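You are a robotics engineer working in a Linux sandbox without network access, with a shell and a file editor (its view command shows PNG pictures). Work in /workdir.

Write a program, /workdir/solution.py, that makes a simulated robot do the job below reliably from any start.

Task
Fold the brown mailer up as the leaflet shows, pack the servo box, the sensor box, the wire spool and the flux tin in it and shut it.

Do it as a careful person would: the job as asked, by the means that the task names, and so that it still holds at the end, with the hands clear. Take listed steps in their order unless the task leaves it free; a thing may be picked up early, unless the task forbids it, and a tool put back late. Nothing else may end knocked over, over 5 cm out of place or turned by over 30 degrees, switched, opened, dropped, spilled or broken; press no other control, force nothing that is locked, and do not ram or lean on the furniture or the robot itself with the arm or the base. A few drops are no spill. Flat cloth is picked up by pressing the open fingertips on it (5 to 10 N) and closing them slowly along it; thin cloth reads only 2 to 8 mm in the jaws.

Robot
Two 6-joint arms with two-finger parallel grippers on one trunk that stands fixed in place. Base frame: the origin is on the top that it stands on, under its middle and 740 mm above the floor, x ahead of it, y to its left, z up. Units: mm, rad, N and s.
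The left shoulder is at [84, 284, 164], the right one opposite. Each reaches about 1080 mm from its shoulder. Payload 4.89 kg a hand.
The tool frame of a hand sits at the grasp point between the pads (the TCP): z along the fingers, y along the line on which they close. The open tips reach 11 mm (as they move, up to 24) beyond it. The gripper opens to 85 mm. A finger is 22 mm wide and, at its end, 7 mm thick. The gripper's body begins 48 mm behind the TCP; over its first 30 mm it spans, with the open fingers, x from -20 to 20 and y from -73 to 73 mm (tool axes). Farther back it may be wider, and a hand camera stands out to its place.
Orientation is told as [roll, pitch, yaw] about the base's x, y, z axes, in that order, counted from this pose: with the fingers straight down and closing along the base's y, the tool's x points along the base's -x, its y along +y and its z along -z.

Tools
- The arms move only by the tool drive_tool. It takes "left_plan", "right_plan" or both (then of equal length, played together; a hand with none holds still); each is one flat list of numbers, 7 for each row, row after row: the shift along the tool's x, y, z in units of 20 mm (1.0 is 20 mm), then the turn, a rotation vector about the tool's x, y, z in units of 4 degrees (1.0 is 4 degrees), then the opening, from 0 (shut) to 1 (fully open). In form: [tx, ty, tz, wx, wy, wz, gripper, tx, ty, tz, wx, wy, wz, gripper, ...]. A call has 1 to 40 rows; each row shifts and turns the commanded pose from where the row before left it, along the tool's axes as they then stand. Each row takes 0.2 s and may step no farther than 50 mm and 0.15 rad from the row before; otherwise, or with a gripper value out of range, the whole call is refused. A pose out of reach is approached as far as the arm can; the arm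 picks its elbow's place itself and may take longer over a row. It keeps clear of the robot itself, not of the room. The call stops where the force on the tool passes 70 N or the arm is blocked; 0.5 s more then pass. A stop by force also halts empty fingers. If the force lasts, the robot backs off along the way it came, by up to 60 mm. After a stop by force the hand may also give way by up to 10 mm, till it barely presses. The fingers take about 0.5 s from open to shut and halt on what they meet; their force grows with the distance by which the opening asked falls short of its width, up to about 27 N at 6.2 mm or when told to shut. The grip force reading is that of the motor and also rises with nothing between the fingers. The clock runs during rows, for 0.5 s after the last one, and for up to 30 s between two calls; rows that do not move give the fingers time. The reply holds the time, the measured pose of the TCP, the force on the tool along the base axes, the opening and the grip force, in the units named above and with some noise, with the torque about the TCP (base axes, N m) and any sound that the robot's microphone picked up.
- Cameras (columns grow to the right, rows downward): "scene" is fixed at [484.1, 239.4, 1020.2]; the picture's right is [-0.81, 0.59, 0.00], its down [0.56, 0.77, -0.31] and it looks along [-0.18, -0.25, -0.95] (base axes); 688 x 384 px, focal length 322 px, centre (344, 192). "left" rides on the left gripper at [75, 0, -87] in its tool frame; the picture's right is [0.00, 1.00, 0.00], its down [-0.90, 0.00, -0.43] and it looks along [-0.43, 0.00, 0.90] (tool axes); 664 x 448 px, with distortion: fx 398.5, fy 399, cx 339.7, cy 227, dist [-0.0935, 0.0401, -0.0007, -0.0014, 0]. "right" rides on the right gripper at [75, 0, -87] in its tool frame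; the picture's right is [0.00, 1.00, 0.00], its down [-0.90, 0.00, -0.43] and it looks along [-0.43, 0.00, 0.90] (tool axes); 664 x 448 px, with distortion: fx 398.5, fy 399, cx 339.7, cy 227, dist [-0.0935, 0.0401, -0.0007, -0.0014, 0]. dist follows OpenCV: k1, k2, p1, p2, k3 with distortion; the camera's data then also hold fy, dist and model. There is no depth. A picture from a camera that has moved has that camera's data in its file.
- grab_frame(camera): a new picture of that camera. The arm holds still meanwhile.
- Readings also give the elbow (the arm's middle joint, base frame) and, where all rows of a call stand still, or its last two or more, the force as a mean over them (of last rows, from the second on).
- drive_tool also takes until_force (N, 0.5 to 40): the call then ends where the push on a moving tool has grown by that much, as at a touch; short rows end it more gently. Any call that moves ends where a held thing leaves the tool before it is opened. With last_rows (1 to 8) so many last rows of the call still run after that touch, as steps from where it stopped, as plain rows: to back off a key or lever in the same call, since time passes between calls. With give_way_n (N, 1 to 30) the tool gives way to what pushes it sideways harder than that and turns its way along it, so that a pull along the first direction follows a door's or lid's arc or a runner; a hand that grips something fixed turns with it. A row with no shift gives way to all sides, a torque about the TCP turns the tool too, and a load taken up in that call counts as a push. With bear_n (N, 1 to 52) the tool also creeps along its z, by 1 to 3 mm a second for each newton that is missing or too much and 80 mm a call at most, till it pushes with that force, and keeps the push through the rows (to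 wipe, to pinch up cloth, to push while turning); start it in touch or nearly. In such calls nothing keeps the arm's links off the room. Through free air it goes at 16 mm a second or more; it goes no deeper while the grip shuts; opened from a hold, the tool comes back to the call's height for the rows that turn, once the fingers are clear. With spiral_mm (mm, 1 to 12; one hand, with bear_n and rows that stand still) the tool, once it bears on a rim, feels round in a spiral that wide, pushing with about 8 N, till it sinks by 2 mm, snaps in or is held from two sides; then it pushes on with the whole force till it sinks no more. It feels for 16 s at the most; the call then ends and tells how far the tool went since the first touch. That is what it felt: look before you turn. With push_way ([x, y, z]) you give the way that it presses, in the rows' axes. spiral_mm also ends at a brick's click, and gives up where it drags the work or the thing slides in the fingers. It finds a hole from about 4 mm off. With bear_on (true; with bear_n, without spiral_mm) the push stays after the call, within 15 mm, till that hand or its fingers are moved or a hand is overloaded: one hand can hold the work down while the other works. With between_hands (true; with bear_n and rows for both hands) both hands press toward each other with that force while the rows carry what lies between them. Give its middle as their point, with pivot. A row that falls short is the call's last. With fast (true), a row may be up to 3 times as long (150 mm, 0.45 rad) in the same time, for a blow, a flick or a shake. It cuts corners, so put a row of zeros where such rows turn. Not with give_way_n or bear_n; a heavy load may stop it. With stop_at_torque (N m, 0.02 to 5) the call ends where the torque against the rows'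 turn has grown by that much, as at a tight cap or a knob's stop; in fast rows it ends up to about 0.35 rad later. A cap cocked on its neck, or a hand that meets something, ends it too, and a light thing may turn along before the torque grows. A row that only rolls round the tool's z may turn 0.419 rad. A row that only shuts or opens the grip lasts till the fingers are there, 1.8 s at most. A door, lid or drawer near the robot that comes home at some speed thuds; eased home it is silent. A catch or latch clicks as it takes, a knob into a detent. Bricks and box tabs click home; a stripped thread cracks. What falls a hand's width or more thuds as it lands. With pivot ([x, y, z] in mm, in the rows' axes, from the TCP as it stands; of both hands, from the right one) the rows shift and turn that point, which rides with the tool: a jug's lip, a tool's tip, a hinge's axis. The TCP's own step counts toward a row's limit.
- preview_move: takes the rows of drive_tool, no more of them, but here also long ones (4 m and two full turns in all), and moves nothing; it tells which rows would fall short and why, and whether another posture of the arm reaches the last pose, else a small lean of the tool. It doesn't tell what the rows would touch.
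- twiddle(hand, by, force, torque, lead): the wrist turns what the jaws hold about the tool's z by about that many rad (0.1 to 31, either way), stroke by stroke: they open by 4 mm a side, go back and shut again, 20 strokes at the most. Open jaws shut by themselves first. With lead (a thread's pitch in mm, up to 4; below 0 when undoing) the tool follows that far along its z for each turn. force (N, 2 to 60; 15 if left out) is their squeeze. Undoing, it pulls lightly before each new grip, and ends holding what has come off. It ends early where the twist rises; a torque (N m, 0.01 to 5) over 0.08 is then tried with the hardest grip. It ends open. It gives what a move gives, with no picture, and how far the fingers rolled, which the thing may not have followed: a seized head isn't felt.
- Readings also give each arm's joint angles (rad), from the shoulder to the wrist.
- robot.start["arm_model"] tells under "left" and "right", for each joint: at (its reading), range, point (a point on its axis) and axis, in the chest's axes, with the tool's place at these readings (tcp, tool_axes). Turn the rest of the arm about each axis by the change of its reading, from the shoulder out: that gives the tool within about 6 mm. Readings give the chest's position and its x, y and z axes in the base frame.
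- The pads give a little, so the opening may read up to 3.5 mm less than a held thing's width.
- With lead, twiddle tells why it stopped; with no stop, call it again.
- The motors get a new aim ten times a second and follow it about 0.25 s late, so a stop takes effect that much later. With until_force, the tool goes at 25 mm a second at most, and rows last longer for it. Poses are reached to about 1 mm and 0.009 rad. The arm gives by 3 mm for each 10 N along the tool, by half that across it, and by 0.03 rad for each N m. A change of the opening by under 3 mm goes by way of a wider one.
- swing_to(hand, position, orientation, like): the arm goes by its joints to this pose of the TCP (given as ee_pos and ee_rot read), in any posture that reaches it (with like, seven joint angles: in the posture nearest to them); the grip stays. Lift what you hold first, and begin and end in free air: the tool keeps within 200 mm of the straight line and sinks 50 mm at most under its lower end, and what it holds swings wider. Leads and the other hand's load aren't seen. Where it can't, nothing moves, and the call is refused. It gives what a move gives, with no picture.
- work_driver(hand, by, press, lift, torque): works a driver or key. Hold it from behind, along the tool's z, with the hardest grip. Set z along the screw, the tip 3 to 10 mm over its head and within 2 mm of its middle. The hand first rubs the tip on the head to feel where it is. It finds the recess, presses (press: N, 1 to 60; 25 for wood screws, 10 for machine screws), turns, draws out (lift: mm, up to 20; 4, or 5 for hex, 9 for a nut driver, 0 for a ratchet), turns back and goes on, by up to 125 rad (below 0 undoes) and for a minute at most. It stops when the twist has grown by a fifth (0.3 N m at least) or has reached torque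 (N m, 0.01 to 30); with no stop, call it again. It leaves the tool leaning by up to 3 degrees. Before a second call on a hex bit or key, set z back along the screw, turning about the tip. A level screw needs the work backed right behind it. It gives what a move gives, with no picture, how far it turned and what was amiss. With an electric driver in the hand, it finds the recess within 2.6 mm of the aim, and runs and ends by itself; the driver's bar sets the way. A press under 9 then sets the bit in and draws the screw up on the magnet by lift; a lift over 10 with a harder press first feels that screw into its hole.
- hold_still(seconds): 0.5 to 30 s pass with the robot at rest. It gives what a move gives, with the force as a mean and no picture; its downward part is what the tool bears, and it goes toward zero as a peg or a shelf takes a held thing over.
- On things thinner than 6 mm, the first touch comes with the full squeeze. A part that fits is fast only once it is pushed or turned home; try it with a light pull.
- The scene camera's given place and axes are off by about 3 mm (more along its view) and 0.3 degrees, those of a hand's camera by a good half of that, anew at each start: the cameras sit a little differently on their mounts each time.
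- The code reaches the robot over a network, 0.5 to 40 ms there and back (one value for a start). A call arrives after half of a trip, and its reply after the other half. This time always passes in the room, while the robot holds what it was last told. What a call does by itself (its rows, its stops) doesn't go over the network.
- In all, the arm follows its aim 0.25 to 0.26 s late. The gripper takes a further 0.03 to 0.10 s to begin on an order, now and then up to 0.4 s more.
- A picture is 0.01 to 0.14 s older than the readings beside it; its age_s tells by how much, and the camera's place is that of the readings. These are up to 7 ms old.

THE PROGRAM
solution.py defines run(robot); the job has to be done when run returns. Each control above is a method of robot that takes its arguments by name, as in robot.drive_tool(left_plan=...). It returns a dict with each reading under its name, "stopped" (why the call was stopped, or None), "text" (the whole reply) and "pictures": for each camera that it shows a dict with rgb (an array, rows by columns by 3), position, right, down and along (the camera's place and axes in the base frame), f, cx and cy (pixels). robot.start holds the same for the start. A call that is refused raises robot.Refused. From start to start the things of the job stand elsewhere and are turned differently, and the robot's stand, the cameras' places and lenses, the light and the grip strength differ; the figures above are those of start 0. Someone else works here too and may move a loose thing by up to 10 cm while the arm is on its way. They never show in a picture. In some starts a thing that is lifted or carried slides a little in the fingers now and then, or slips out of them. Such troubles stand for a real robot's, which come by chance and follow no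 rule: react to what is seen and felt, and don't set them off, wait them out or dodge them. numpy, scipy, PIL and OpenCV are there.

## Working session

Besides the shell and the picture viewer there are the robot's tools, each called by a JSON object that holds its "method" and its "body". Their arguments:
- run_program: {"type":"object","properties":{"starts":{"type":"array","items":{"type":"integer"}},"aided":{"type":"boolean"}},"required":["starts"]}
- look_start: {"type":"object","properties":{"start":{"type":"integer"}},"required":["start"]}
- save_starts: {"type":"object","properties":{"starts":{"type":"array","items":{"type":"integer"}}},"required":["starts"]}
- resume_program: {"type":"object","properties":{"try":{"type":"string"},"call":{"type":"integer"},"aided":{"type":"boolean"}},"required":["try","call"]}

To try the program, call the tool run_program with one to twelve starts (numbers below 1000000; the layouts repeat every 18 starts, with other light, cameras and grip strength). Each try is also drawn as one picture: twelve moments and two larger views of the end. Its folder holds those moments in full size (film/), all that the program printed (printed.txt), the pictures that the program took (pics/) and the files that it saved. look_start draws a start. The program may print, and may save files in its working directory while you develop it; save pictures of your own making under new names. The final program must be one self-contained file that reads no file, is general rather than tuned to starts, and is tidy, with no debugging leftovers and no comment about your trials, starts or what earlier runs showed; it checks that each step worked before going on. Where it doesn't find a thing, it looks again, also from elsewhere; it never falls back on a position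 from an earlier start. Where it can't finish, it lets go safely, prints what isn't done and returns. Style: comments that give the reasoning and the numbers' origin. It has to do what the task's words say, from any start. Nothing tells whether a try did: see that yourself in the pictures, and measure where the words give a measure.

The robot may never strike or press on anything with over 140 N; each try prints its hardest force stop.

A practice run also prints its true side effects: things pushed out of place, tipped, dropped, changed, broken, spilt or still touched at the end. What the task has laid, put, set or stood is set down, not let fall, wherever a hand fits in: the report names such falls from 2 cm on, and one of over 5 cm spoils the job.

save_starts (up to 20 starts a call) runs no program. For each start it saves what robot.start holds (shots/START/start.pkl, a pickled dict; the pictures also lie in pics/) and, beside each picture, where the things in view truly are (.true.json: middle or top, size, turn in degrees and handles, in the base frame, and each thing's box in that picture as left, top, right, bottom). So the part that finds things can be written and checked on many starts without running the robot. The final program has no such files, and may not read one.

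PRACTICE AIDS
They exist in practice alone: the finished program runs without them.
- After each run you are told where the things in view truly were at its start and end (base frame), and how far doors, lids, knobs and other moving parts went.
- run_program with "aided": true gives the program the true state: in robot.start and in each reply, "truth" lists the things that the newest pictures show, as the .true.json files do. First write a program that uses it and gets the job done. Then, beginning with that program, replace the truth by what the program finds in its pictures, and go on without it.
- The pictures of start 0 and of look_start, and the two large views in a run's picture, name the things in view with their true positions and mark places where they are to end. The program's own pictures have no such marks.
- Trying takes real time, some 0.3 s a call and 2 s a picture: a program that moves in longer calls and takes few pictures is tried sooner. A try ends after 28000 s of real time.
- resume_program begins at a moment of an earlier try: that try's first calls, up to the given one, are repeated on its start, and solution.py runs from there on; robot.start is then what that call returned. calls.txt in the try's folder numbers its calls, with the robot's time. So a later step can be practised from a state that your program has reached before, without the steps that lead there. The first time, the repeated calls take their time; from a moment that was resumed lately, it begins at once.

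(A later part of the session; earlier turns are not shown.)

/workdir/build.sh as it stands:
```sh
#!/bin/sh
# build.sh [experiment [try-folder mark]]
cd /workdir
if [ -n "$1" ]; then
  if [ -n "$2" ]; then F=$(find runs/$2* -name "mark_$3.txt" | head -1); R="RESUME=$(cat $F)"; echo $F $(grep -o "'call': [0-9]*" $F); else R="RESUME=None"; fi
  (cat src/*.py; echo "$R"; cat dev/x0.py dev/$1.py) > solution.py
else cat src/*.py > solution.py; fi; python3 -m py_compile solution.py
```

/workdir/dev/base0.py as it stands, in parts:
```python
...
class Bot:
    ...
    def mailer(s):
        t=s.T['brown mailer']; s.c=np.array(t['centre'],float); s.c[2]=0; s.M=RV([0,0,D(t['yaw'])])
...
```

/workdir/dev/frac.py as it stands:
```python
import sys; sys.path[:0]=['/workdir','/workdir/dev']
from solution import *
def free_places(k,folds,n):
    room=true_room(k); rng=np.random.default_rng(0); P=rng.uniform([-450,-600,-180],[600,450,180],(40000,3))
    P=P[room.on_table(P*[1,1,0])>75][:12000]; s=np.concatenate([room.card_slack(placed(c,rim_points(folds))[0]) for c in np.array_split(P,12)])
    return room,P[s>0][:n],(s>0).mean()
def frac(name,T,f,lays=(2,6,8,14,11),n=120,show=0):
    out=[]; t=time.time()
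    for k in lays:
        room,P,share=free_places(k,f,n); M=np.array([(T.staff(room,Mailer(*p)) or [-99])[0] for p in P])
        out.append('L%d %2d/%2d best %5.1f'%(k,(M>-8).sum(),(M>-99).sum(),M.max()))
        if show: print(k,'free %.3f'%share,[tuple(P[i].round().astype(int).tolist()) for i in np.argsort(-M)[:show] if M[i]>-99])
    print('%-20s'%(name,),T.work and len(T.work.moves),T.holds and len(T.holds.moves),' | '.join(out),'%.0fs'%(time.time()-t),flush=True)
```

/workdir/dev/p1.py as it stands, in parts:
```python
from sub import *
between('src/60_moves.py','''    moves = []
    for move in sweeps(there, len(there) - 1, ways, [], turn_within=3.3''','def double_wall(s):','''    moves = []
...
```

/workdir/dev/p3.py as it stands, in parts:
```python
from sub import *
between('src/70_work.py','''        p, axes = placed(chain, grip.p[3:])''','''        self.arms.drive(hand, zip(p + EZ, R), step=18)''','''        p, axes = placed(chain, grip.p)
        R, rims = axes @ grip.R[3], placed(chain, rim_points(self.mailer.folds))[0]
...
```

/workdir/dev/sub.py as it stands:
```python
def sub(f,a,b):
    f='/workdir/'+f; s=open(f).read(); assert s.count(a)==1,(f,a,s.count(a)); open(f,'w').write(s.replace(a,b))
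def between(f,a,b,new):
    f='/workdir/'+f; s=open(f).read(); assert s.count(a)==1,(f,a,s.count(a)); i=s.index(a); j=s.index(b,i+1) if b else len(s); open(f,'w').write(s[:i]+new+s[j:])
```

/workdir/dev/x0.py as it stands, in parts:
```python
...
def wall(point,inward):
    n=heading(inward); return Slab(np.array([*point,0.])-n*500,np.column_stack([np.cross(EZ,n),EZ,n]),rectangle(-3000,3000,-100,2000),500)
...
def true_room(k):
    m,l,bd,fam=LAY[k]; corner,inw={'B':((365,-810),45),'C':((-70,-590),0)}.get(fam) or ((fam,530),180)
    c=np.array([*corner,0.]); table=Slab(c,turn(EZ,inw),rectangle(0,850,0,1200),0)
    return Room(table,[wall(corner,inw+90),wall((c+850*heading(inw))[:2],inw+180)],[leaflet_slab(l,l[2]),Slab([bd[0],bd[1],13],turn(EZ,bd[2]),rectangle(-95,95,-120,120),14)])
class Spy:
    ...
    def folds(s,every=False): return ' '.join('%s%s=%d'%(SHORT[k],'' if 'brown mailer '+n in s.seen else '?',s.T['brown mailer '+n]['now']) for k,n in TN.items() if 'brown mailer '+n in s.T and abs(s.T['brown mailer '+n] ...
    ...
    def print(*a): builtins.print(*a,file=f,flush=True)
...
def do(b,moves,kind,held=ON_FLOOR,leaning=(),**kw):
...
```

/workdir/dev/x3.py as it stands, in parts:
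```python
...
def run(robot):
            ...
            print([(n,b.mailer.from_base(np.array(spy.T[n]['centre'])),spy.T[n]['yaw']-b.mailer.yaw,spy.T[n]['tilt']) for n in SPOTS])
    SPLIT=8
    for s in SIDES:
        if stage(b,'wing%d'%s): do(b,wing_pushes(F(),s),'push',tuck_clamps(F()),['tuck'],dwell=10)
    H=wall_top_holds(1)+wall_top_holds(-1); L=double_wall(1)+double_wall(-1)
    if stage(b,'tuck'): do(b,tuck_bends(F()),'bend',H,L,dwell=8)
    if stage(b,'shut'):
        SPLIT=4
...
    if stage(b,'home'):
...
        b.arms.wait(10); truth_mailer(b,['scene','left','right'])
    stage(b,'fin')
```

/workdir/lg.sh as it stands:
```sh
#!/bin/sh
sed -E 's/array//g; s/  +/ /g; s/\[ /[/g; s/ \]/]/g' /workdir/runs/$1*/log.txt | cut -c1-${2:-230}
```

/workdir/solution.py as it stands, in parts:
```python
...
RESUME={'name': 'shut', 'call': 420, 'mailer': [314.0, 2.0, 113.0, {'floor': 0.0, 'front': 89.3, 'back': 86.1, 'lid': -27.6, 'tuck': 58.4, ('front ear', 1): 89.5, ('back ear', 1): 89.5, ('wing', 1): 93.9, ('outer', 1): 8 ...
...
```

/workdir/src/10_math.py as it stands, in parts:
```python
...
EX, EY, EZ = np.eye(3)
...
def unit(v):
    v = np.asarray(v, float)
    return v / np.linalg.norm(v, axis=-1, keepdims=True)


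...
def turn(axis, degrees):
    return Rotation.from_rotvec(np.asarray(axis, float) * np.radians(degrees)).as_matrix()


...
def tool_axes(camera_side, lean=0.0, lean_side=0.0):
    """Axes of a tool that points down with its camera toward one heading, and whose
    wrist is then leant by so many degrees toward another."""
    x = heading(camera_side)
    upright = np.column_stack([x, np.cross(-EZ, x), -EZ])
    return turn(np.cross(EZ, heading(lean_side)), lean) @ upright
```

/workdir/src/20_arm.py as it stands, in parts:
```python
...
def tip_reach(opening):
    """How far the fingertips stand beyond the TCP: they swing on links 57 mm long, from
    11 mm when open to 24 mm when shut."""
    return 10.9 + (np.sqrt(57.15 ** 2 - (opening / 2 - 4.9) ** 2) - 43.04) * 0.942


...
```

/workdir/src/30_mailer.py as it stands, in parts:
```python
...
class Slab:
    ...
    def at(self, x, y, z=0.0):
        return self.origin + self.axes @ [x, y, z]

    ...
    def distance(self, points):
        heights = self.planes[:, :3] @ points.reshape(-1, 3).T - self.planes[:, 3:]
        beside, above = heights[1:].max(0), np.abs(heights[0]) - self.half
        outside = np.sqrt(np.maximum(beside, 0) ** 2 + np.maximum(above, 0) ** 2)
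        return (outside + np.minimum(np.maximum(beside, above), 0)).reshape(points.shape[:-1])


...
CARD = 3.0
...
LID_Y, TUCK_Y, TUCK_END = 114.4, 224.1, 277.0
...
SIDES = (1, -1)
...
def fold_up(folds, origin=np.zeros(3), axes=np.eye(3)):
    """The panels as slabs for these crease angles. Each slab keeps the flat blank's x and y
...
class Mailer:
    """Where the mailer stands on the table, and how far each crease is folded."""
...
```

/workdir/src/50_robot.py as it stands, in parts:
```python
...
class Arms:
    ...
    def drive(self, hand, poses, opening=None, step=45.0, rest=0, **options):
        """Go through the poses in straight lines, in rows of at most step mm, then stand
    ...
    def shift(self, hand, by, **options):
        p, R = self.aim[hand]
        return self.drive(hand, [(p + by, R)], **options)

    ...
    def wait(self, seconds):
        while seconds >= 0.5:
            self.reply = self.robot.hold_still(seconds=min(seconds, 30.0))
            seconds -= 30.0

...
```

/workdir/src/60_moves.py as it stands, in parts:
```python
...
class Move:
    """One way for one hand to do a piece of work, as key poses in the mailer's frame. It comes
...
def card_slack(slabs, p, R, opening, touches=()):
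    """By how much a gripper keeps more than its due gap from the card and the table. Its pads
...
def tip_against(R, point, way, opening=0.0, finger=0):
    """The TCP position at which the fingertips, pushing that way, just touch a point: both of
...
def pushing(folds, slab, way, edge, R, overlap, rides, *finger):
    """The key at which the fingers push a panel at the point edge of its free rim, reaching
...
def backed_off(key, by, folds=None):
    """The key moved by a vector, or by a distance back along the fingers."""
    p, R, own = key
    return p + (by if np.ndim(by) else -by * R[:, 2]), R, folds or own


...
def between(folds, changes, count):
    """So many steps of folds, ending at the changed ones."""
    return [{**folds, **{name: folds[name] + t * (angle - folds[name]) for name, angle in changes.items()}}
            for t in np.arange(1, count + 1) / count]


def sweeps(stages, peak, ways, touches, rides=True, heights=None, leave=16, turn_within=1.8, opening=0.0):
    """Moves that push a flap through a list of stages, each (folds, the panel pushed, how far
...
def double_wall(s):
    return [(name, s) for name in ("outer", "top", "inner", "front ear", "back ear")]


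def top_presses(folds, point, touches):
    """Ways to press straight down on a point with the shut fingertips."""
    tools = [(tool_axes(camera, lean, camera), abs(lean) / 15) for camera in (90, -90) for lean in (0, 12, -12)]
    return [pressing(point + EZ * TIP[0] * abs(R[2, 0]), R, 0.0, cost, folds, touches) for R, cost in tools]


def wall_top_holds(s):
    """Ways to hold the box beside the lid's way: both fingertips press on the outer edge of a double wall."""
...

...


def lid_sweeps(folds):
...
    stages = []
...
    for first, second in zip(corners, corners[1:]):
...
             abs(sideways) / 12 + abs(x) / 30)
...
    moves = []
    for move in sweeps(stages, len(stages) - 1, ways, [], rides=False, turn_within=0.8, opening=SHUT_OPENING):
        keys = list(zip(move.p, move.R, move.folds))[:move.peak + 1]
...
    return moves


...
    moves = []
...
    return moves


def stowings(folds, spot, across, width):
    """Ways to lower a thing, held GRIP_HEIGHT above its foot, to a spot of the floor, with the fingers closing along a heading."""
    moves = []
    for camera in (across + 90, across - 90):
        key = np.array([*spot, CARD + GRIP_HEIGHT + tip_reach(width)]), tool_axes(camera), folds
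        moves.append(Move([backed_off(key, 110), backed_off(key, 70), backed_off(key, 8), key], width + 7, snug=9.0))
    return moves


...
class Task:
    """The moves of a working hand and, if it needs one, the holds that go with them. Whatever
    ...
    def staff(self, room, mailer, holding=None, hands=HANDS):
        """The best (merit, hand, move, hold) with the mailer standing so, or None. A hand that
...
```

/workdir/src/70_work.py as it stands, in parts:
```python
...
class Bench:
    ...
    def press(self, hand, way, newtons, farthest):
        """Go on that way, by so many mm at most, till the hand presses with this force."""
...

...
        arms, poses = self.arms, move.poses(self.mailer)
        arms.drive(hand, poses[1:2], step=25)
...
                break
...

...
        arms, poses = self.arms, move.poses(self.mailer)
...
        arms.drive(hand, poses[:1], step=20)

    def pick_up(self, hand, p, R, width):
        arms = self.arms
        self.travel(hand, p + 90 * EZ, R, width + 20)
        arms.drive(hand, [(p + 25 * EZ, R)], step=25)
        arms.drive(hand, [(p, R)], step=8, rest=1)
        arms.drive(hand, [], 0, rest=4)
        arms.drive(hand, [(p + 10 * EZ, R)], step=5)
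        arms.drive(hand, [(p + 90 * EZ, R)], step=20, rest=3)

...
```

```bash
cd /workdir
cat > dev/p4.py <<'EOF'
from sub import *
between('src/60_moves.py','SHUT_OPENING = 38.0','def stowings(','''SHUT_OPENING, TUCK_ENTRY = 70.0, 117.0


def lid_sweeps(folds):
    """One fingertip of the open hand sticks on the tuck flap near its rim and so leads both the flap and the
    lid. The rim clears the front wall only if the flap is bent by 104 degrees or more as it goes in. The
    flap rolls round the fingertip on the way, which takes the contact 6 mm farther from the rim."""
    stages = []
    corners = [(folds["lid"], folds["tuck"], 12), (folds["lid"] + 14, folds["tuck"] + 10, 12), (max(folds["lid"] + 16, 25), 82, 15),
               (max(folds["lid"] + 18, 40), 105, 17), (50, TUCK_ENTRY, 18), (58, TUCK_ENTRY, 18), (66, TUCK_ENTRY, 18)]
    for first, second in zip(corners, corners[1:]):
        for lid, tuck, overlap in np.linspace(first, second, int(np.ceil(max(second[0] - first[0], 1) / 12)) + 1)[bool(stages):]:
            stages.append(({**folds, "lid": lid, "tuck": tuck}, "tuck", overlap))
    ways = [((x, TUCK_END), *[turn(EY, sideways) @ tool_axes(camera, first, -90) for first in (first_lean, 15)],
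             abs(sideways) / 12 + abs(x) / 30)
            for x, first_lean, sideways, camera in itertools.product((0, -25, 25), (0, 15), (0, 12, -12), (0, 180))]
    moves = []
    for move in sweeps(stages, len(stages) - 1, ways, [], rides=False, turn_within=0.8, opening=SHUT_OPENING):
        keys = list(zip(move.p, move.R, move.folds))[:move.peak + 1]
        free = backed_off(keys[-1], -14 * EY, {**keys[-1][2], "tuck": 104})
        moves.append(Move(keys + [free, backed_off(free, 70)], SHUT_OPENING, ["tuck", "lid"], move.cost, peak=move.peak))
    return moves


def lid_presses(folds):
    """The shut fingertips follow the lid down, a little behind the tuck flap's crease."""
    stages = [{**folds, "lid": lid, "tuck": 90 + (90 - lid) / 2} for lid in np.linspace(min(folds["lid"], 80) - 6, 90, 5)]
    moves = []
    for camera, lean in itertools.product(range(0, 360, 45), (0, 15, -15)):
        R = tool_axes(camera, lean, camera)
        lids = [fold_up(f)["lid"] for f in stages]
        keys = [(tip_against(R, lid.at(0, TUCK_Y - 20, -CARD / 2), lid.axes[:, 2]), R, f) for lid, f in zip(lids, stages)]
        moves.append(Move([backed_off(keys[0], 50)] + keys, 0.0, ["lid", "tuck"], abs(lean) / 15))
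    return moves


''')
sub('src/70_work.py','''    def pick_up(self''','''    def tuck_in(self, hand, move):
        """Swing the lid over and feel the tuck flap in behind the front wall."""
        arms, poses = self.arms, move.poses(self.mailer)
        arms.drive(hand, poses[1:2], step=25)
        arms.drive(hand, poses[2:move.peak - 1], step=7, rest=1)
        for farther in (2, 5, 8):
            entry = [(p + farther * self.mailer.axes[:, 1], R) for p, R in poses[move.peak - 2:move.peak + 1]]
            arms.drive(hand, entry[:1], step=3, rest=1)
            if not arms.drive(hand, entry[1:], step=3, rest=1, until_force=8):
                break
        arms.drive(hand, poses[-2:-1], step=3, rest=1)
        arms.drive(hand, poses[-1:], step=20)

    def press_shut(self, hand, move):
        arms, poses = self.arms, move.poses(self.mailer)
        arms.drive(hand, poses[1:2], step=20, rest=1)
        arms.drive(hand, poses[2:] + [(poses[-1][0] - 8 * EZ, poses[-1][1])], step=3, rest=2, until_force=18)
        self.press(hand, -EZ, 12, 8)
        arms.wait(12)
        arms.shift(hand, 8 * EZ, step=1.5)
        arms.drive(hand, poses[:1], step=20)

    def pick_up(self''')
s=open('/workdir/dev/x3.py').read()
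s=s.replace("do(b,lid_sweeps(F()),'push',H,L)","do(b,lid_sweeps(F()),'tuck_in',H,L)")
a=s.index("        do(b,top_presses(F(),fold_up"); b=s.index("        b.arms.wait(10)")
s=s[:a]+"        do(b,lid_presses(F()),'press_shut',())\n"+s[b:]
open('/workdir/dev/x3.py','w').write(s)
EOF
cd dev; python3 p4.py; cd ..; ./build.sh x3 039 shut; export OMP_NUM_THREADS=1 OPENBLAS_NUM_THREADS=1; cat > dev/f5.py <<'EOF'
from frac import *
M=Mailer(*RESUME['mailer']); f=M.folds; room=true_room(2)
H=wall_top_holds(1)+wall_top_holds(-1); L=double_wall(1)+double_wall(-1)
mv=lid_sweeps(f); T=Task(mv,H,L); print(len(mv),T.work and len(T.work.moves),T.ideal)
m=mv[0]
for k,ff in enumerate(m.folds): print(k,m.p[k],round(ff['lid']),round(ff['tuck']),card_slack(fold_up(ff),m.p[k],m.R[k],m.openings[k],m.touches).round(1))
print(T.staff(room,M))
mv=lid_presses({**f,'lid':66,'tuck':104}); T=Task(mv); print(len(mv),T.work and len(T.work.moves),T.ideal,T.staff(room,M))
EOF
cd dev; python3 f5.py
```

```text
runs/039_start2/mark_shut.txt 'call': 420
36 36 -2.2646367669716367
0 [  0.  154.5 273.4] -28 58 90.5
1 [  0.  154.5 213.4] -28 58 31.0
2 [  0.  140.2 206.2] -28 58 23.1
3 [ -0.  119.8 210.8] -21 63 23.8
4 [ -0.   99.7 212.3] -14 68 24.8
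5 [ -0.   75.3 211.1] -4 72 25.6
6 [ -0.   52.9 205.2] 6 75 27.2
7 [ -0.   33.6 194.2] 15 79 30.1
8 [ -0.   15.8 180. ] 25 82 33.1
9 [ -0.    5.7 162.2] 32 94 35.8
10 [ -0.    1.7 145.7] 40 105 33.3
11 [  0.   -0.6 127.1] 50 117 24.1
12 [  0.   -5.8 114.1] 58 117 19.3
13 [  0.   -9.  100.5] 66 117 14.5
14 [  0.  -23.  100.5] 66 104 12.3
15 [  0.  -41.1 168.1] 66 104 81.3
(-2.2658318918193663, 'left', <solution.Move object at 0x7ff0d84aa490>, <solution.Move object at 0x7ff0d84a8730>)
24 24 -0.0 (0.0, 'left', <solution.Move object at 0x7ff0d84a8b90>, None)
```

```bash
cd /workdir; sed -i 's/^    SPLIT=8$/    SPLIT=0/' dev/x3.py; sed -i 's/        SPLIT=4$/        SPLIT=3/' dev/x3.py; ./build.sh x3 036 end
```

```text
runs/036_start2/mark_end.txt 'call': 303
```

{"method": "resume_program", "body": {"try": "runs/036_start2", "call": 303, "aided": true}}

```text
start 2: the program ran to its end; ended at 981 s after 185 calls; force stops 0; side effects: mailer flap is still touched; picture: runs/040_start2/film.png
truly, at the start (base frame, mm): brown mailer middle [323.0, -148.0, 2.0], turned 96.0 degrees; servo box middle [182.0, 310.0, 17.0], turned -95.0 degrees; brown mailer inside top [319.0, -149.0, 3.0], turned 96.0 degrees; sensor box middle [282.0, 203.0, 17.0], turned -105.0 degrees; wire spool middle [168.0, 221.0, 17.0], turned -99.0 degrees; flux tin middle [296.0, 292.0, 17.0], turned -79.0 degrees; packing board middle [234.0, 256.0, 4.0], turned -99.0 degrees; brown mailer right front ear middle [395.0, -26.0, 2.0], turned to -0.0 degrees (shut 90.0, open 0.0); brown mailer front wall middle [408.0, -140.0, 2.0], turned to -0.0 degrees (shut 90.0, open 0.0); brown mailer left front ear middle [418.0, -254.0, 2.0], turned to -0.0 degrees (shut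 90.0, open 0.0); brown mailer right outer wall middle [311.0, -26.0, 2.0], turned to -0.0 degrees (shut 90.0, open 0.0); brown mailer right wall top middle [308.0, 6.0, 2.0], turned to 0.0 degrees (shut 90.0, open 0.0); brown mailer right inner wall middle [305.0, 38.0, 2.0], turned to 0.0 degrees (shut 90.0, open 0.0); brown mailer left outer wall middle [335.0, -270.0, 2.0], turned to -0.0 degrees (shut 90.0, open 0.0); brown mailer left wall top middle [338.0, -302.0, 2.0], turned to 0.0 degrees (shut 90.0, open 0.0); brown mailer right back ear middle [228.0, -42.0, 2.0], turned to 0.0 degrees (shut 90.0, open 0.0)
truly, at the end (base frame, mm): brown mailer middle [253.0, -42.0, 55.0], turned 128.0 degrees; servo box middle [182.0, 310.0, 17.0], turned -95.0 degrees; brown mailer inside top [250.0, -45.0, 56.0], turned 128.0 degrees; sensor box middle [282.0, 203.0, 17.0], turned -105.0 degrees; wire spool middle [168.0, 221.0, 17.0], turned -99.0 degrees; flux tin middle [296.0, 292.0, 17.0], turned -79.0 degrees; brown mailer tuck flap middle [262.0, -35.0, 215.0], turned to -41.5 degrees (shut 90.0, open 0.0); brown mailer lid middle [234.0, -57.0, 148.0], turned to 46.3 degrees (shut 90.0, open 0.0); brown mailer left lid wing middle [297.0, -111.0, 135.0], turned to 93.1 degrees (shut 90.0, open 0.0); brown mailer left wall top middle [304.0, -117.0, 113.0], turned to 84.4 degrees (shut 90.0, open 0.0); brown mailer left front ear middle [332.0, -95.0, 87.0], turned to 89.5 degrees (shut 90.0, open 0.0); brown mailer left outer wall middle [308.0, -118.0, 84.0], turned to 89.5 degrees (shut 90.0, open 0.0); brown mailer left inner wall middle [304.0, -112.0, 85.0], turned to 94.9 degrees (shut 90.0, open 0.0); brown mailer right lid wing middle [197.0, 16.0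, 135.0], turned to 94.6 degrees (shut 90.0, open 0.0); brown mailer front wall middle [295.0, -9.0, 90.0], turned to 89.0 degrees (shut 90.0, open 0.0); brown mailer right wall top middle [193.0, 25.0, 113.0], turned to 91.5 degrees (shut 90.0, open 0.0)
truly, parts that move: brown mailer right front ear turns from 90 (shut) to 0 (open) degrees: -0 at the start, -0 to 89.5 on the way, 89.5 at the end; brown mailer front wall turns from 90 (shut) to 0 (open) degrees: -0 at the start, -0 to 89.5 on the way, 89 at the end; brown mailer left front ear turns from 90 (shut) to 0 (open) degrees: -0 at the start, -0 to 90 on the way, 89.5 at the end; brown mailer right outer wall turns from 90 (shut) to 0 (open) degrees: -0 at the start, -0 to 90.3 on the way, 89.5 at the end; brown mailer right wall top turns from 90 (shut) to 0 (open) degrees: 0 at the start, 0 to 93.2 on the way, 91.5 at the end; brown mailer right inner wall turns from 90 (shut) to 0 (open) degrees: 0 at the start, 0 to 99.5 on the way, 87.8 at the end; brown mailer left outer wall turns from 90 (shut) to 0 (open) degrees: -0 at the start, -0 to 90.4 on the way, 89.5 at the end; brown mailer left wall top turns from 90 (shut) to 0 (open) degrees: 0 at the start, 0 to 84.4 on the way, 84.4 at the end
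```

```bash
cd /workdir; ./lg.sh 040 190 | grep -n "click"; ./lg.sh 040 190 | sed -n '/STAGE shut/,$p'
```

```text
25: #331 l t702 [-90.5 -17.9 36.4] F [2.9 -0.7 12.5] w8.9 t-=80 i-=100 H [0.4 0.3 -0.5] [0. 0.] 158.0 ['heard: click, click']
== STAGE shut 414
task 0.2s 0.0s (-2.2, 'left', ([0. , 136.3, 215.1]), ([-0. , 25.9, -96.6]), (([-106.8, 0. , 73.5]), ([50. , -0. , -86.6])))
truth [284.0, -28.0, 2.0] 128.0 front=89 back=86 lid=-29 tuck=58 fe+?=89 be+?=89 w+?=94 o+?=89 t+?=91 i+?=87 fe-=90 be-=90 w-=93 o-=90 t-=84 i-=94
 #422 l t890 [1.1 151.3 222.5] F [1. -0.5 -0.4] w70.5 H [-3.3 3.1 29.7] [0. 0.] 128.0 
 #423 l t891 [1.6 136.6 215.2] F [0.6 0.9 0.6] w70.5 lid=-28 tuck=64 H [-2.1 2.7 29.1] [0. 0.] 128.0 
 #424 l t892 [1.5 116.7 217.8] F [0.1 -0.7 0.9] w70.5 lid=-20 tuck=66 H [-1.6 2.3 29.3] [0. 0.] 128.0 
 #425 l t893 [1.6 98.1 218.8] F [0.4 1. 0.6] w70.5 lid=-13 tuck=67 H [-2.3 2.3 30.3] [0. 0.] 128.0 
 #426 l t894 [1.6 79.1 216.3] F [-0.3 1.2 1.5] w70.5 lid=-7 tuck=70 H [-3.3 3.2 28.7] [0. 0.] 128.0 
 #427 l t895 [2.2 63. 210.9] F [0.6 0.8 0.3] w70.5 tuck=73 H [-2.3 3.6 29.] [0. 0.] 128.0 
 #428 l t896 [2.2 47.8 203.8] F [0.9 -0.3 0.9] w70.9 lid=6 tuck=76 H [-3.3 2.8 29.] [0. 0.] 128.0 
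 #429 l t897 [1.7 31.9 195.9] F [-0.6 0.6 1.] w70.4 lid=13 tuck=77 H [-2.8 2.6 29.4] [0. 0.] 128.0 
 #430 l t898 [1.7 17.9 186.2] F [-0.3 0.3 1.8] w70.7 lid=21 H [-3.2 3. 28.7] [0.8 -0.6] 128.0 
 #431 l t900 [0.3 7.1 170.7] F [1.5 0.6 2.6] w70.7 lid=28 tuck=86 H [-3.1 3. 29.6] [0.8 -0.6] 128.0 
 #432 l t901 [0.9 1.2 153.4] F [-0.1 -0.2 3.] w70.7 lid=34 tuck=96 H [-2.5 2.3 29.] [0.8 -0.6] 128.0 
 #433 l t902 [1.6 -1.7 135.7] F [0.3 -1.6 2.] w71.3 lid=41 tuck=107 H [-2.2 2.4 29.5] [0.8 -0.6] 128.0 
 #434 l t903 [0.9 -2.6 128.4] F [-0.1 -2.9 2.9] w71.3 lid=43 tuck=111 H [-2.8 2.9 29.9] [0.8 -0.6] 128.0 
 #435 l t904 [1.4 -1.2 129.3] F [0.2 -2. 2.6] w71.3 lid=42 tuck=112 H [-2.3 2.6 29.1] [0.8 -0.6] 128.0 
 #436 l t905 [1.5 -2.5 119.8] F [0.1 -0.6 1.] w71.3 lid=28 tuck=66 H [-2. 2.5 28.2] [0.8 -0.6] 128.0 
 #437 l t906 [1.3 -5.2 117.] F [0.7 0.2 4.4] w71.5 tuck=69 H [-0.2 0.2 -0.2] [0.3 -2.8] 128.0 stopped in row 3 (left hand): the force on the tool changed by as much 
 #438 l t908 [0.6 -0.1 121.] F [0.4 -0. 0.1] w70.2 back=87 lid=23 tuck=70 H [0.5 -0.2 0.8] [0.3 -2.8] 128.0 stopped in row 3 (left hand): the held thing left the tool; the comman 
 #439 l t909 [-0.3 3.4 125.8] F [0.9 -0. 1.2] w70.2 lid=20 tuck=69 H [-1.1 -0.6 1.9] [0.3 -2.8] 128.0 
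 #440 l t909 [-0.3 3.4 125.9] F [0.4 -0. 0.5] w70.2 H [-1.5 0.5 1.6] [0.3 -2.8] 128.0 
 #441 l t910 [-0.3 0.5 119.4] F [-0.5 -0.9 1.6] w70.3 lid=22 tuck=73 H [-0.4 0.7 2.] [1.7 -2.6] 128.0 
 #442 l t912 [-0.9 -1. 114.9] F [0.2 -0.2 4.4] w71.3 lid=24 tuck=74 H [-0.6 -0.1 0.4] [1.1 -3.4] 128.0 stopped in row 3 (left hand): the force on the tool changed by as much 
 #443 l t913 [0.6 3.6 121.8] F [-0.4 0.8 0.9] w70.0 lid=21 tuck=71 H [0.6 0.8 0.2] [2.5 -3.3] 128.0 
 #444 l t914 [-0.1 7. 127.2] F [0.6 -1. 1.] w70.0 lid=19 tuck=68 H [0.3 -0.4 -0.1] [2.5 -3.3] 128.0 
 #445 l t915 [0.5 3.7 118.3] F [0.1 0.3 1.3] w70.0 lid=21 tuck=76 H [0.8 0. 0.6] [2.5 -3.3] 128.0 
 #446 l t916 [-0.3 1.4 115.7] F [0.8 -0.5 3.4] w71.5 lid=24 tuck=75 H [0. 0. -0.8] [1.6 -1.2] 128.0 stopped in row 3 (left hand): the force on the tool changed by as much 
 #447 l t918 [0.5 -5.1 113.] F [-1.1 1.8 6.6] w72.6 lid=25 tuck=73 H [-0.5 -0.3 0.2] [2.5 -3.3] 128.0 
 #448 l t919 [-0.2 -11.4 110.7] F [1. 1.8 13.2] w75.0 tuck=72 H [-0.4 -0.4 0.8] [1.9 -4.] 128.0 
 #449 l t921 [-0.7 -18.4 108.4] F [1.8 3.9 20.5] w77.3 lid=28 tuck=69 H [0.3 -0.5 0.6] [1.6 -7.6] 128.0 
 #450 l t922 [-0.8 -19.5 107.4] F [-0.4 6.4 20.2] w78.2 lid=29 tuck=68 H [-0.3 -0.8 -0.1] [1.6 -7.6] 128.0 
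 #451 l t923 [0.5 -30.2 135.3] F [0.5 0.1 0.2] w69.5 back=91 lid=14 tuck=64 H [0.1 0. -0.5] [2.2 -29.6] 128.0 stopped in row 3 (left hand): the held thing left the tool; the comman 
 #452 l t924 [2.1 -42.4 166.2] F [1.1 -0.1 -0.1] w69.5 H [0.1 0. 0.3] [1.9 -33.2] 128.0 
truth [309.0, -6.0, 2.0] 128.0 front?=89 back=91 lid=14 tuck=64 fe+?=89 be+?=89 w+=94 o+?=89 t+=91 i+?=87 fe-?=89 be-=89 w-=93 o-=89 t-=84 i-=94
== STAGE home 456
task 0.0s 0.0s (0.0, 'left', ([0. , 16.1, 161.8]), ([0., 0., -100.]), None)
truth [299.0, -8.0, 45.0] 128.0 front?=89 back=91 lid=8 tuck=68 fe+?=89 be+?=89 w+=94 o+?=89 t+=91 i+?=87 fe-?=89 be-=89 w-=93 o-=89 t-=84 i-=94
 #458 l t931 [0.3 46.3 174.2] F [-1.9 1.3 7.8] w50.8 lid=42 tuck=58 H [0.2 0.7 0.] [1.3 13.] 129.0 32 
 #459 l t932 [0.3 45.8 174.3] F [-1.5 0.9 6.8] w50.8 H [0.4 -0.6 0.6] [1.3 13.] 129.0 32 
 #460 l t933 [-0.1 37. 171.2] F [0.6 0.6 6.1] w50.8 lid=48 tuck=52 H [-0.3 0.6 0.1] [0.5 13.6] 128.0 34 
 #461 l t934 [-0. 29.3 169.1] F [1.7 -0.1 6.7] w51.2 lid=52 tuck=48 H [-0.3 0.1 0.9] [0.5 13.6] 128.0 33 
 #462 l t935 [0.1 21.2 167.] F [-1.6 -0.6 5.4] w51.2 lid=55 tuck=44 H [0.2 -0.3 -0.4] [0.6 12.2] 128.0 32 
 #463 l t937 [-0.1 13. 161.7] F [1.5 0.5 3.4] w20.5 lid=88 tuck=-6 H [-0.4 0.3 0.2] [0.7 23.6] 128.0 49 
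 #464 l t938 [-0.2 7.1 155.1] F [-1.3 -1.7 2.8] w2.8 tuck=-51 H [-0.3 0.5 0.1] [0.3 15.] 128.0 37 
 #465 l t939 [-0. -1.1 150.8] F [0.2 -1. 3.9] w2.8 lid=88 tuck=-55 H [0.2 1. -0.5] [0.5 13.6] 128.0 33 
 #466 l t940 [-0.3 -6.6 144.8] F [-0. -1. 3.8] w2.8 tuck=-60 H [0.1 0.2 0.9] [-0.3 14.2] 128.0 28 
 #467 l t942 [0.3 -11.4 137.7] F [-0. 0.3 1.5] w3.4 lid=68 tuck=-68 H [0.8 0.1 -0.2] [1.1 37.2] 128.0 
 #468 l t943 [0.3 -16.6 130.3] F [-0.7 0.3 1.9] w3.4 lid=72 tuck=-72 H [-0.3 0.2 0.3] [0.1 34.2] 128.0 
 #469 l t944 [0.1 -20.8 122.2] F [0.3 -0.3 1.3] w3.4 lid=76 tuck=-76 H [0.8 -0.5 0.4] [1. 32.2] 128.0 
 #470 l t945 [-0.1 -24.4 115.7] F [-0.5 0.4 1.8] w3.4 lid=80 tuck=-80 H [-0.1 -0. -0.8] [0.6 30.] 128.0 
 #471 l t946 [0.6 -26.9 106.4] F [-0.5 0.8 2.] w3.4 lid=85 tuck=-84 H [0.5 0.2 0.3] [0.8 28.6] 128.0 
 #472 l t947 [0.5 -29.4 98.6] F [-0.6 1.4 3.3] w3.4 lid=89 tuck=-88 H [-0.5 0. 0.4] [1.1 25.8] 128.0 
 #473 l t948 [0.5 -30.9 94.9] F [-0.8 0.5 2.2] w3.4 lid=91 tuck=-91 H [0.8 -0.6 -0.4] [1.3 24.4] 128.0 
 #474 l t949 [0.1 -33.2 88.7] F [2.8 1.1 9.1] w3.4 lid=94 tuck=-93 H [0.4 -0.2 0.3] [0.2 21.4] 128.0 
 #475 l t950 [-0.4 -33.7 83.] F [3.9 0.8 15.3] w3.4 H [0.3 -0.5 0.] [1. 20.8] 128.0 
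 #476 l t951 [-0.5 -33.8 82.8] F [5.4 1. 21.6] w3.4 H [-0.2 -0.3 -0.3] [1. 20.8] 128.0 
 #477 l t964 [-1. -33.8 82.8] F [3.9 0.6 21.2] w3.4 H [0. 0.4 1.2] [0.2 21.4] 128.0 
 #478 l t965 [-1. -33.8 82.9] F [-0.8 1.5 10.3] w3.4 H [-0.5 -0.2 -0.8] [-0.4 20.6] 128.0 
 #479 l t966 [-0. -34.6 83.2] F [-1. 0.7 3.6] w3.4 H [0.8 0.4 -0.4] [1.8 20.2] 128.0 
 #480 l t967 [-0.6 -6.9 130.] F [0.6 0. 0.] w2.9 lid=68 tuck=-69 H [1.3 -0.3 -0.5] [0.6 41.4] 128.0 
 #481 l t968 [2.9 19.1 175.6] F [0.1 -0.4 -0.7] w2.9 lid=46 tuck=-41 H [0.6 0.7 -0.1] [4. 31.1] 128.0 6 
 #482 l t970 [0.2 45.5 223.] F [-0.7 0.3 -0.5] w2.9 lid=46 H [0.8 -0.5 0.4] [1.5 57.2] 128.0 6 
truth [253.0, -42.0, 56.0] 128.0 front=89 back?=91 lid=46 tuck=-41 fe+?=89 be+?=89 w+=94 o+?=89 t+?=91 i+?=87 fe-=89 be-=89 w-=93 o-=89 t-=84 i-=94
truth [253.0, -42.0, 55.0] 128.0 front=89 back?=91 lid=46 tuck=-41 fe+?=89 be+?=89 w+=94 o+?=89 t+=91 i+?=87 fe-=89 be-?=89 w-=93 o-=89 t-=84 i-=94
== STAGE fin 488
```

```bash
cd /workdir; cat > dev/p5.py <<'EOF'
from sub import *
between('src/60_moves.py','SHUT_OPENING, TUCK_ENTRY = 70.0, 117.0','def lid_presses(','''SHUT_OPENING, TUCK_ENTRY = 46.0, 119.0


def lid_sweeps(folds):
    """The front fingertip draws the lid along by its tuck flap, till the rear one bears on the lid. From there
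    on the two hold the corner between them at a fixed angle and turn with it: the flap's rim clears the front
    wall only if it is bent by 104 degrees or more. Once it is in, the rear finger presses the lid down alone."""
    start, stages, moves = folds["lid"], [], []
    corners = [(start, folds["tuck"], 12), (start + 14, folds["tuck"] + 10, 12), (max(start + 16, 25), 82, 15),
               (max(start + 18, 36), 100, 17)] + [(lid, TUCK_ENTRY, 17) for lid in (45, 54, 62, 70)]
    for first, second in zip(corners, corners[1:]):
        for lid, tuck, overlap in np.linspace(first, second, int(np.ceil(max(second[0] - first[0], 1) / 12)) + 1)[bool(stages):]:
            stages.append(({**folds, "lid": lid, "tuck": tuck}, overlap))
    closing = [({**folds, "lid": lid, "tuck": tuck}, lean) for lid, tuck, lean in ((70, 103, 25), (80, 97, 22), (90, 90, 20))]
    tucks, lids = [fold_up(f)["tuck"] for f, _ in stages], [fold_up(f)["lid"] for f, _ in closing]
    for x, sideways, camera in itertools.product((0, -25, 25), (0, 12, -12), (0, 180)):
        def tool(lean):
            return turn(EY, sideways) @ tool_axes(camera, lean, -90)
        front = -np.sign(tool(0)[1, 1])
        keys = [pushing(f, tuck, (0, 1), (x, TUCK_END), tool(max(f["lid"] - 45, 0)), overlap, False, SHUT_OPENING, front)
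                for (f, overlap), tuck in zip(stages, tucks)]
        keys += [(tip_against(tool(lean), lid.at(x, TUCK_Y - 22, -CARD / 2), lid.axes[:, 2], SHUT_OPENING, -front), tool(lean), f)
                 for (f, lean), lid in zip(closing, lids)]
        near = backed_off(keys[0], 16 * unit(tucks[0].axes[:, 2] * [0, -1, -1]))
        moves.append(Move([backed_off(near, 60), near] + keys + [backed_off(keys[-1], 60 * EZ)], SHUT_OPENING,
                          ["tuck", "lid", "front"], abs(sideways) / 12 + abs(x) / 30))
    return moves


''')
between('src/70_work.py','    def tuck_in(self','    def pick_up(self','''    def tuck_in(self, hand, move):
        """Swing the lid over, feel the tuck flap in behind the front wall, and press the lid down."""
        arms, poses = self.arms, move.poses(self.mailer)
        arms.drive(hand, poses[1:2], step=25)
        arms.drive(hand, poses[2:-6], step=6, rest=1)
        for deeper in (0, 3, 6):
            entry = [(p + deeper * self.mailer.axes @ [0, 0.85, -0.5], R) for p, R in poses[-7:-4]]
            arms.drive(hand, entry[:1], step=3, rest=1)
            if not arms.drive(hand, entry[1:], step=3, rest=1, until_force=10):
                break
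        arms.drive(hand, poses[-4:-3], step=4, rest=1)
        self._press_lid(hand, poses[-3:-1], poses[-1])

    def press_shut(self, hand, move):
        poses = move.poses(self.mailer)
        self.arms.drive(hand, poses[1:2], step=20, rest=1)
        self._press_lid(hand, poses[2:], poses[0])

    def _press_lid(self, hand, poses, away):
        arms = self.arms
        arms.drive(hand, poses + [(poses[-1][0] - 8 * EZ, poses[-1][1])], step=3, rest=2, until_force=18)
        self.press(hand, -EZ, 12, 12)
        arms.wait(12)
        arms.shift(hand, 8 * EZ, step=1.5)
        arms.drive(hand, [away], step=20)

''')
s=open('/workdir/dev/x3.py').read()
s=s.replace("        do(b,lid_presses(F()),'press_shut',())\n","")
open('/workdir/dev/x3.py','w').write(s)
EOF
cd dev; python3 p5.py; cd ..; ./build.sh x3 039 shut; export OMP_NUM_THREADS=1 OPENBLAS_NUM_THREADS=1; cat > dev/f5.py <<'EOF'
from frac import *
M=Mailer(*RESUME['mailer']); f=M.folds; room=true_room(2)
H=wall_top_holds(1)+wall_top_holds(-1); L=double_wall(1)+double_wall(-1)
mv=lid_sweeps(f); T=Task(mv,H,L); print(len(mv),T.work and len(T.work.moves),T.ideal)
m=mv[0]
for k,ff in enumerate(m.folds):
    R=m.R[k]; tips=[m.p[k]+R@[0,s*23,tip_reach(46)] for s in SIDES]; sl=fold_up(ff)
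    print(k,m.p[k],round(ff['lid']),round(ff['tuck']),card_slack(sl,m.p[k],m.R[k],m.openings[k],m.touches).round(1),[t[1:] for t in tips],[sl[n].distance(np.array(tips)) for n in ('lid','tuck','front')])
print(T.staff(room,M))
EOF
cd dev; python3 f5.py
```

```text
runs/039_start2/mark_shut.txt 'call': 420
18 18 -2.268763991168332
0 [  0.  142.5 278.7] -28 58 90.5 [array([119.5, 257.3]), array([165.5, 257.3])] [array([103.7, 114.6]), array([61.6, 90.3]), array([264.1, 296.6])]
1 [  0.  142.5 218.7] -28 58 31.0 [array([119.5, 197.3]), array([165.5, 197.3])] [array([43.7, 64.8]), array([20.2, 61.2]), array([222.7, 260.4])]
2 [  0.  128.2 211.5] -28 58 23.1 [array([105.2, 190.1]), array([151.2, 190.1])] [array([38.1, 49.8]), array([ 4.2, 45.2]), array([207.1, 244.5])]
3 [  0.  109.  213.4] -21 63 24.3 [array([ 86., 192.]), array([132., 192.])] [array([37.1, 41.6]), array([ 3.7, 39.5]), array([193.8, 229.6])]
4 [  0.   90.2 212.4] -14 68 26.0 [array([ 67.2, 191. ]), array([113.2, 191. ])] [array([36.2, 33.1]), array([ 3., 32.]), array([179.8, 213.9])]
5 [  0.   67.5 208.5] -4 72 28.0 [array([ 44.5, 187.1]), array([ 90.5, 187.1])] [array([34.9, 23.6]), array([ 2.1, 22.9]), array([162.1, 193.9])]
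6 [  0.   45.9 200.9] 6 75 30.7 [array([ 22.9, 179.5]), array([ 68.9, 179.5])] [array([34.1, 14.8]), array([ 1.1, 14.7]), array([143.3, 172.8])]
7 [  0.   25.3 189.8] 15 79 33.5 [array([  2.3, 168.4]), array([ 48.3, 168.4])] [array([34.9,  8.3]), array([0. , 9.7]), array([123.2, 150.4])]
8 [  0.    7.2 176.1] 25 82 32.2 [array([-15.8, 154.7]), array([ 30.2, 154.7])] [array([35.8,  4.7]), array([ 0. , 10.6]), array([103.1, 128.1])]
9 [  0.   -2.6 150.8] 36 100 26.1 [array([-25.6, 129.4]), array([ 20.4, 129.4])] [array([34.1,  1.9]), array([ 0. , 27.8]), array([ 75.9, 103.2])]
10 [  0.   -2.4 130.2] 45 119 16.8 [array([-25.4, 108.8]), array([ 20.6, 108.8])] [array([30.6,  1. ]), array([-0. , 40.3]), array([57.7, 90.7])]
11 [  0.  -12.7 119.5] 54 119 16.8 [array([-32.1,  94.8]), array([ 13.4, 102. ])] [array([30.6,  1. ]), array([ 0. , 40.3]), array([42.3, 80.9])]
12 [  0.  -20.4 108.8] 62 119 16.8 [array([-36.1,  81.6]), array([ 7.9, 95. ])] [array([30.6,  1. ]), array([-0. , 40.3]), array([29.4, 72.7])]
13 [  0.  -26.5  97.1] 70 119 16.8 [array([-38.3,  67.9]), array([ 3.4, 87.4])] [array([30.6,  1. ]), array([ 0. , 40.3]), array([19.2, 65.2])]
14 [ -0.  -49.1 106. ] 70 103 28.9 [array([-60.9,  76.8]), array([-19.2,  96.3])] [array([32.7,  0. ]), array([14. , 20.3]), array([17.4, 51.6])]
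15 [ -0.  -53.8  93.1] 80 97 33.4 [array([-67.1,  64.7]), array([-24.5,  81.9])] [array([28.4, -0. ]), array([16.8, 20.5]), array([ 9.9, 38.3])]
16 [ -0.  -56.2  79.1] 90 90 35.5 [array([-70.4,  51.1]), array([-27.2,  66.8])] [array([25.6,  0. ]), array([18.7, 20.4]), array([11.9, 29.3])]
17 [ -0.  -56.2 139.1] 90 90 79.4 [array([-70.4, 111.1]), array([-27.2, 126.8])] [array([47.9, 59.9]), array([48.4, 63.5]), array([52.9, 73. ])]
(-2.2689935104917867, 'left', <solution.Move object at 0x7f32abb78a50>, <solution.Move object at 0x7f32abb78690>)
```

```bash
cd /workdir; ./build.sh x3 036 end
```

```text
runs/036_start2/mark_end.txt 'call': 303
```

{"method": "resume_program", "body": {"try": "runs/036_start2", "call": 303, "aided": true}}

```text
start 2: the program ran to its end; ended at 983 s after 168 calls; force stops 0; side effects: none; picture: runs/041_start2/film.png
truly, at the start (base frame, mm): brown mailer middle [323.0, -148.0, 2.0], turned 96.0 degrees; servo box middle [182.0, 310.0, 17.0], turned -95.0 degrees; brown mailer inside top [319.0, -149.0, 3.0], turned 96.0 degrees; sensor box middle [282.0, 203.0, 17.0], turned -105.0 degrees; wire spool middle [168.0, 221.0, 17.0], turned -99.0 degrees; flux tin middle [296.0, 292.0, 17.0], turned -79.0 degrees; packing board middle [234.0, 256.0, 4.0], turned -99.0 degrees; brown mailer right front ear middle [395.0, -26.0, 2.0], turned to -0.0 degrees (shut 90.0, open 0.0); brown mailer front wall middle [408.0, -140.0, 2.0], turned to -0.0 degrees (shut 90.0, open 0.0); brown mailer left front ear middle [418.0, -254.0, 2.0], turned to -0.0 degrees (shut 90.0, open 0.0); brown mailer right outer wall middle [311.0, -26.0, 2.0], turned to -0.0 degrees (shut 90.0, open 0.0); brown mailer right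 wall top middle [308.0, 6.0, 2.0], turned to 0.0 degrees (shut 90.0, open 0.0); brown mailer right inner wall middle [305.0, 38.0, 2.0], turned to 0.0 degrees (shut 90.0, open 0.0); brown mailer left outer wall middle [335.0, -270.0, 2.0], turned to -0.0 degrees (shut 90.0, open 0.0); brown mailer left wall top middle [338.0, -302.0, 2.0], turned to 0.0 degrees (shut 90.0, open 0.0); brown mailer right back ear middle [228.0, -42.0, 2.0], turned to 0.0 degrees (shut 90.0, open 0.0)
truly, at the end (base frame, mm): brown mailer middle [280.0, -43.0, 2.0], turned 111.0 degrees; servo box middle [182.0, 310.0, 17.0], turned -95.0 degrees; sensor box middle [282.0, 203.0, 17.0], turned -105.0 degrees; wire spool middle [168.0, 221.0, 17.0], turned -99.0 degrees; flux tin middle [296.0, 292.0, 17.0], turned -79.0 degrees; brown mailer lid middle [280.0, -43.0, 57.0], turned to 91.1 degrees (shut 90.0, open 0.0); brown mailer front wall middle [334.0, -23.0, 30.0], turned to 89.0 degrees (shut 90.0, open 0.0); brown mailer tuck flap middle [331.0, -24.0, 29.0], turned to 88.5 degrees (shut 90.0, open 0.0); brown mailer left wall top middle [313.0, -127.0, 60.0], turned to 83.6 degrees (shut 90.0, open 0.0); brown mailer right wall top middle [248.0, 41.0, 59.0], turned to 91.3 degrees (shut 90.0, open 0.0); brown mailer left lid wing middle [309.0, -118.0, 36.0], turned to 94.1 degrees (shut 90.0, open 0.0); brown mailer left front ear middle [343.0, -116.0, 30.0], turned to 89.5 degrees (shut 90.0, open 0.0); brown mailer right lid wing middle [251.0, 32.0, 36.0], turned to 92.3 degrees (shut 90.0, open 0.0); brown mailer left inner wall middle [311.0, -124.0, 32.0], turned to 95.6 degrees (shut 90.0, open 0.0); brown mailer right inner wall middle [249.0, 37.0, 31.0], turned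 to 88.0 degrees (shut 90.0, open 0.0); brown mailer left outer wall middle [314.0, -131.0, 31.0], turned to 89.6 degrees (shut 90.0, open 0.0)
truly, parts that move: brown mailer right front ear turns from 90 (shut) to 0 (open) degrees: -0 at the start, -0 to 89.5 on the way, 89.5 at the end; brown mailer front wall turns from 90 (shut) to 0 (open) degrees: -0 at the start, -0 to 89.7 on the way, 89 at the end; brown mailer left front ear turns from 90 (shut) to 0 (open) degrees: -0 at the start, -0 to 90 on the way, 89.5 at the end; brown mailer right outer wall turns from 90 (shut) to 0 (open) degrees: -0 at the start, -0 to 90.3 on the way, 89.5 at the end; brown mailer right wall top turns from 90 (shut) to 0 (open) degrees: 0 at the start, 0 to 93.2 on the way, 91.3 at the end; brown mailer right inner wall turns from 90 (shut) to 0 (open) degrees: 0 at the start, 0 to 99.5 on the way, 88 at the end; brown mailer left outer wall turns from 90 (shut) to 0 (open) degrees: -0 at the start, -0 to 90.4 on the way, 89.6 at the end; brown mailer left wall top turns from 90 (shut) to 0 (open) degrees: 0 at the start, 0 to 83.6 on the way, 83.6 at the end
```

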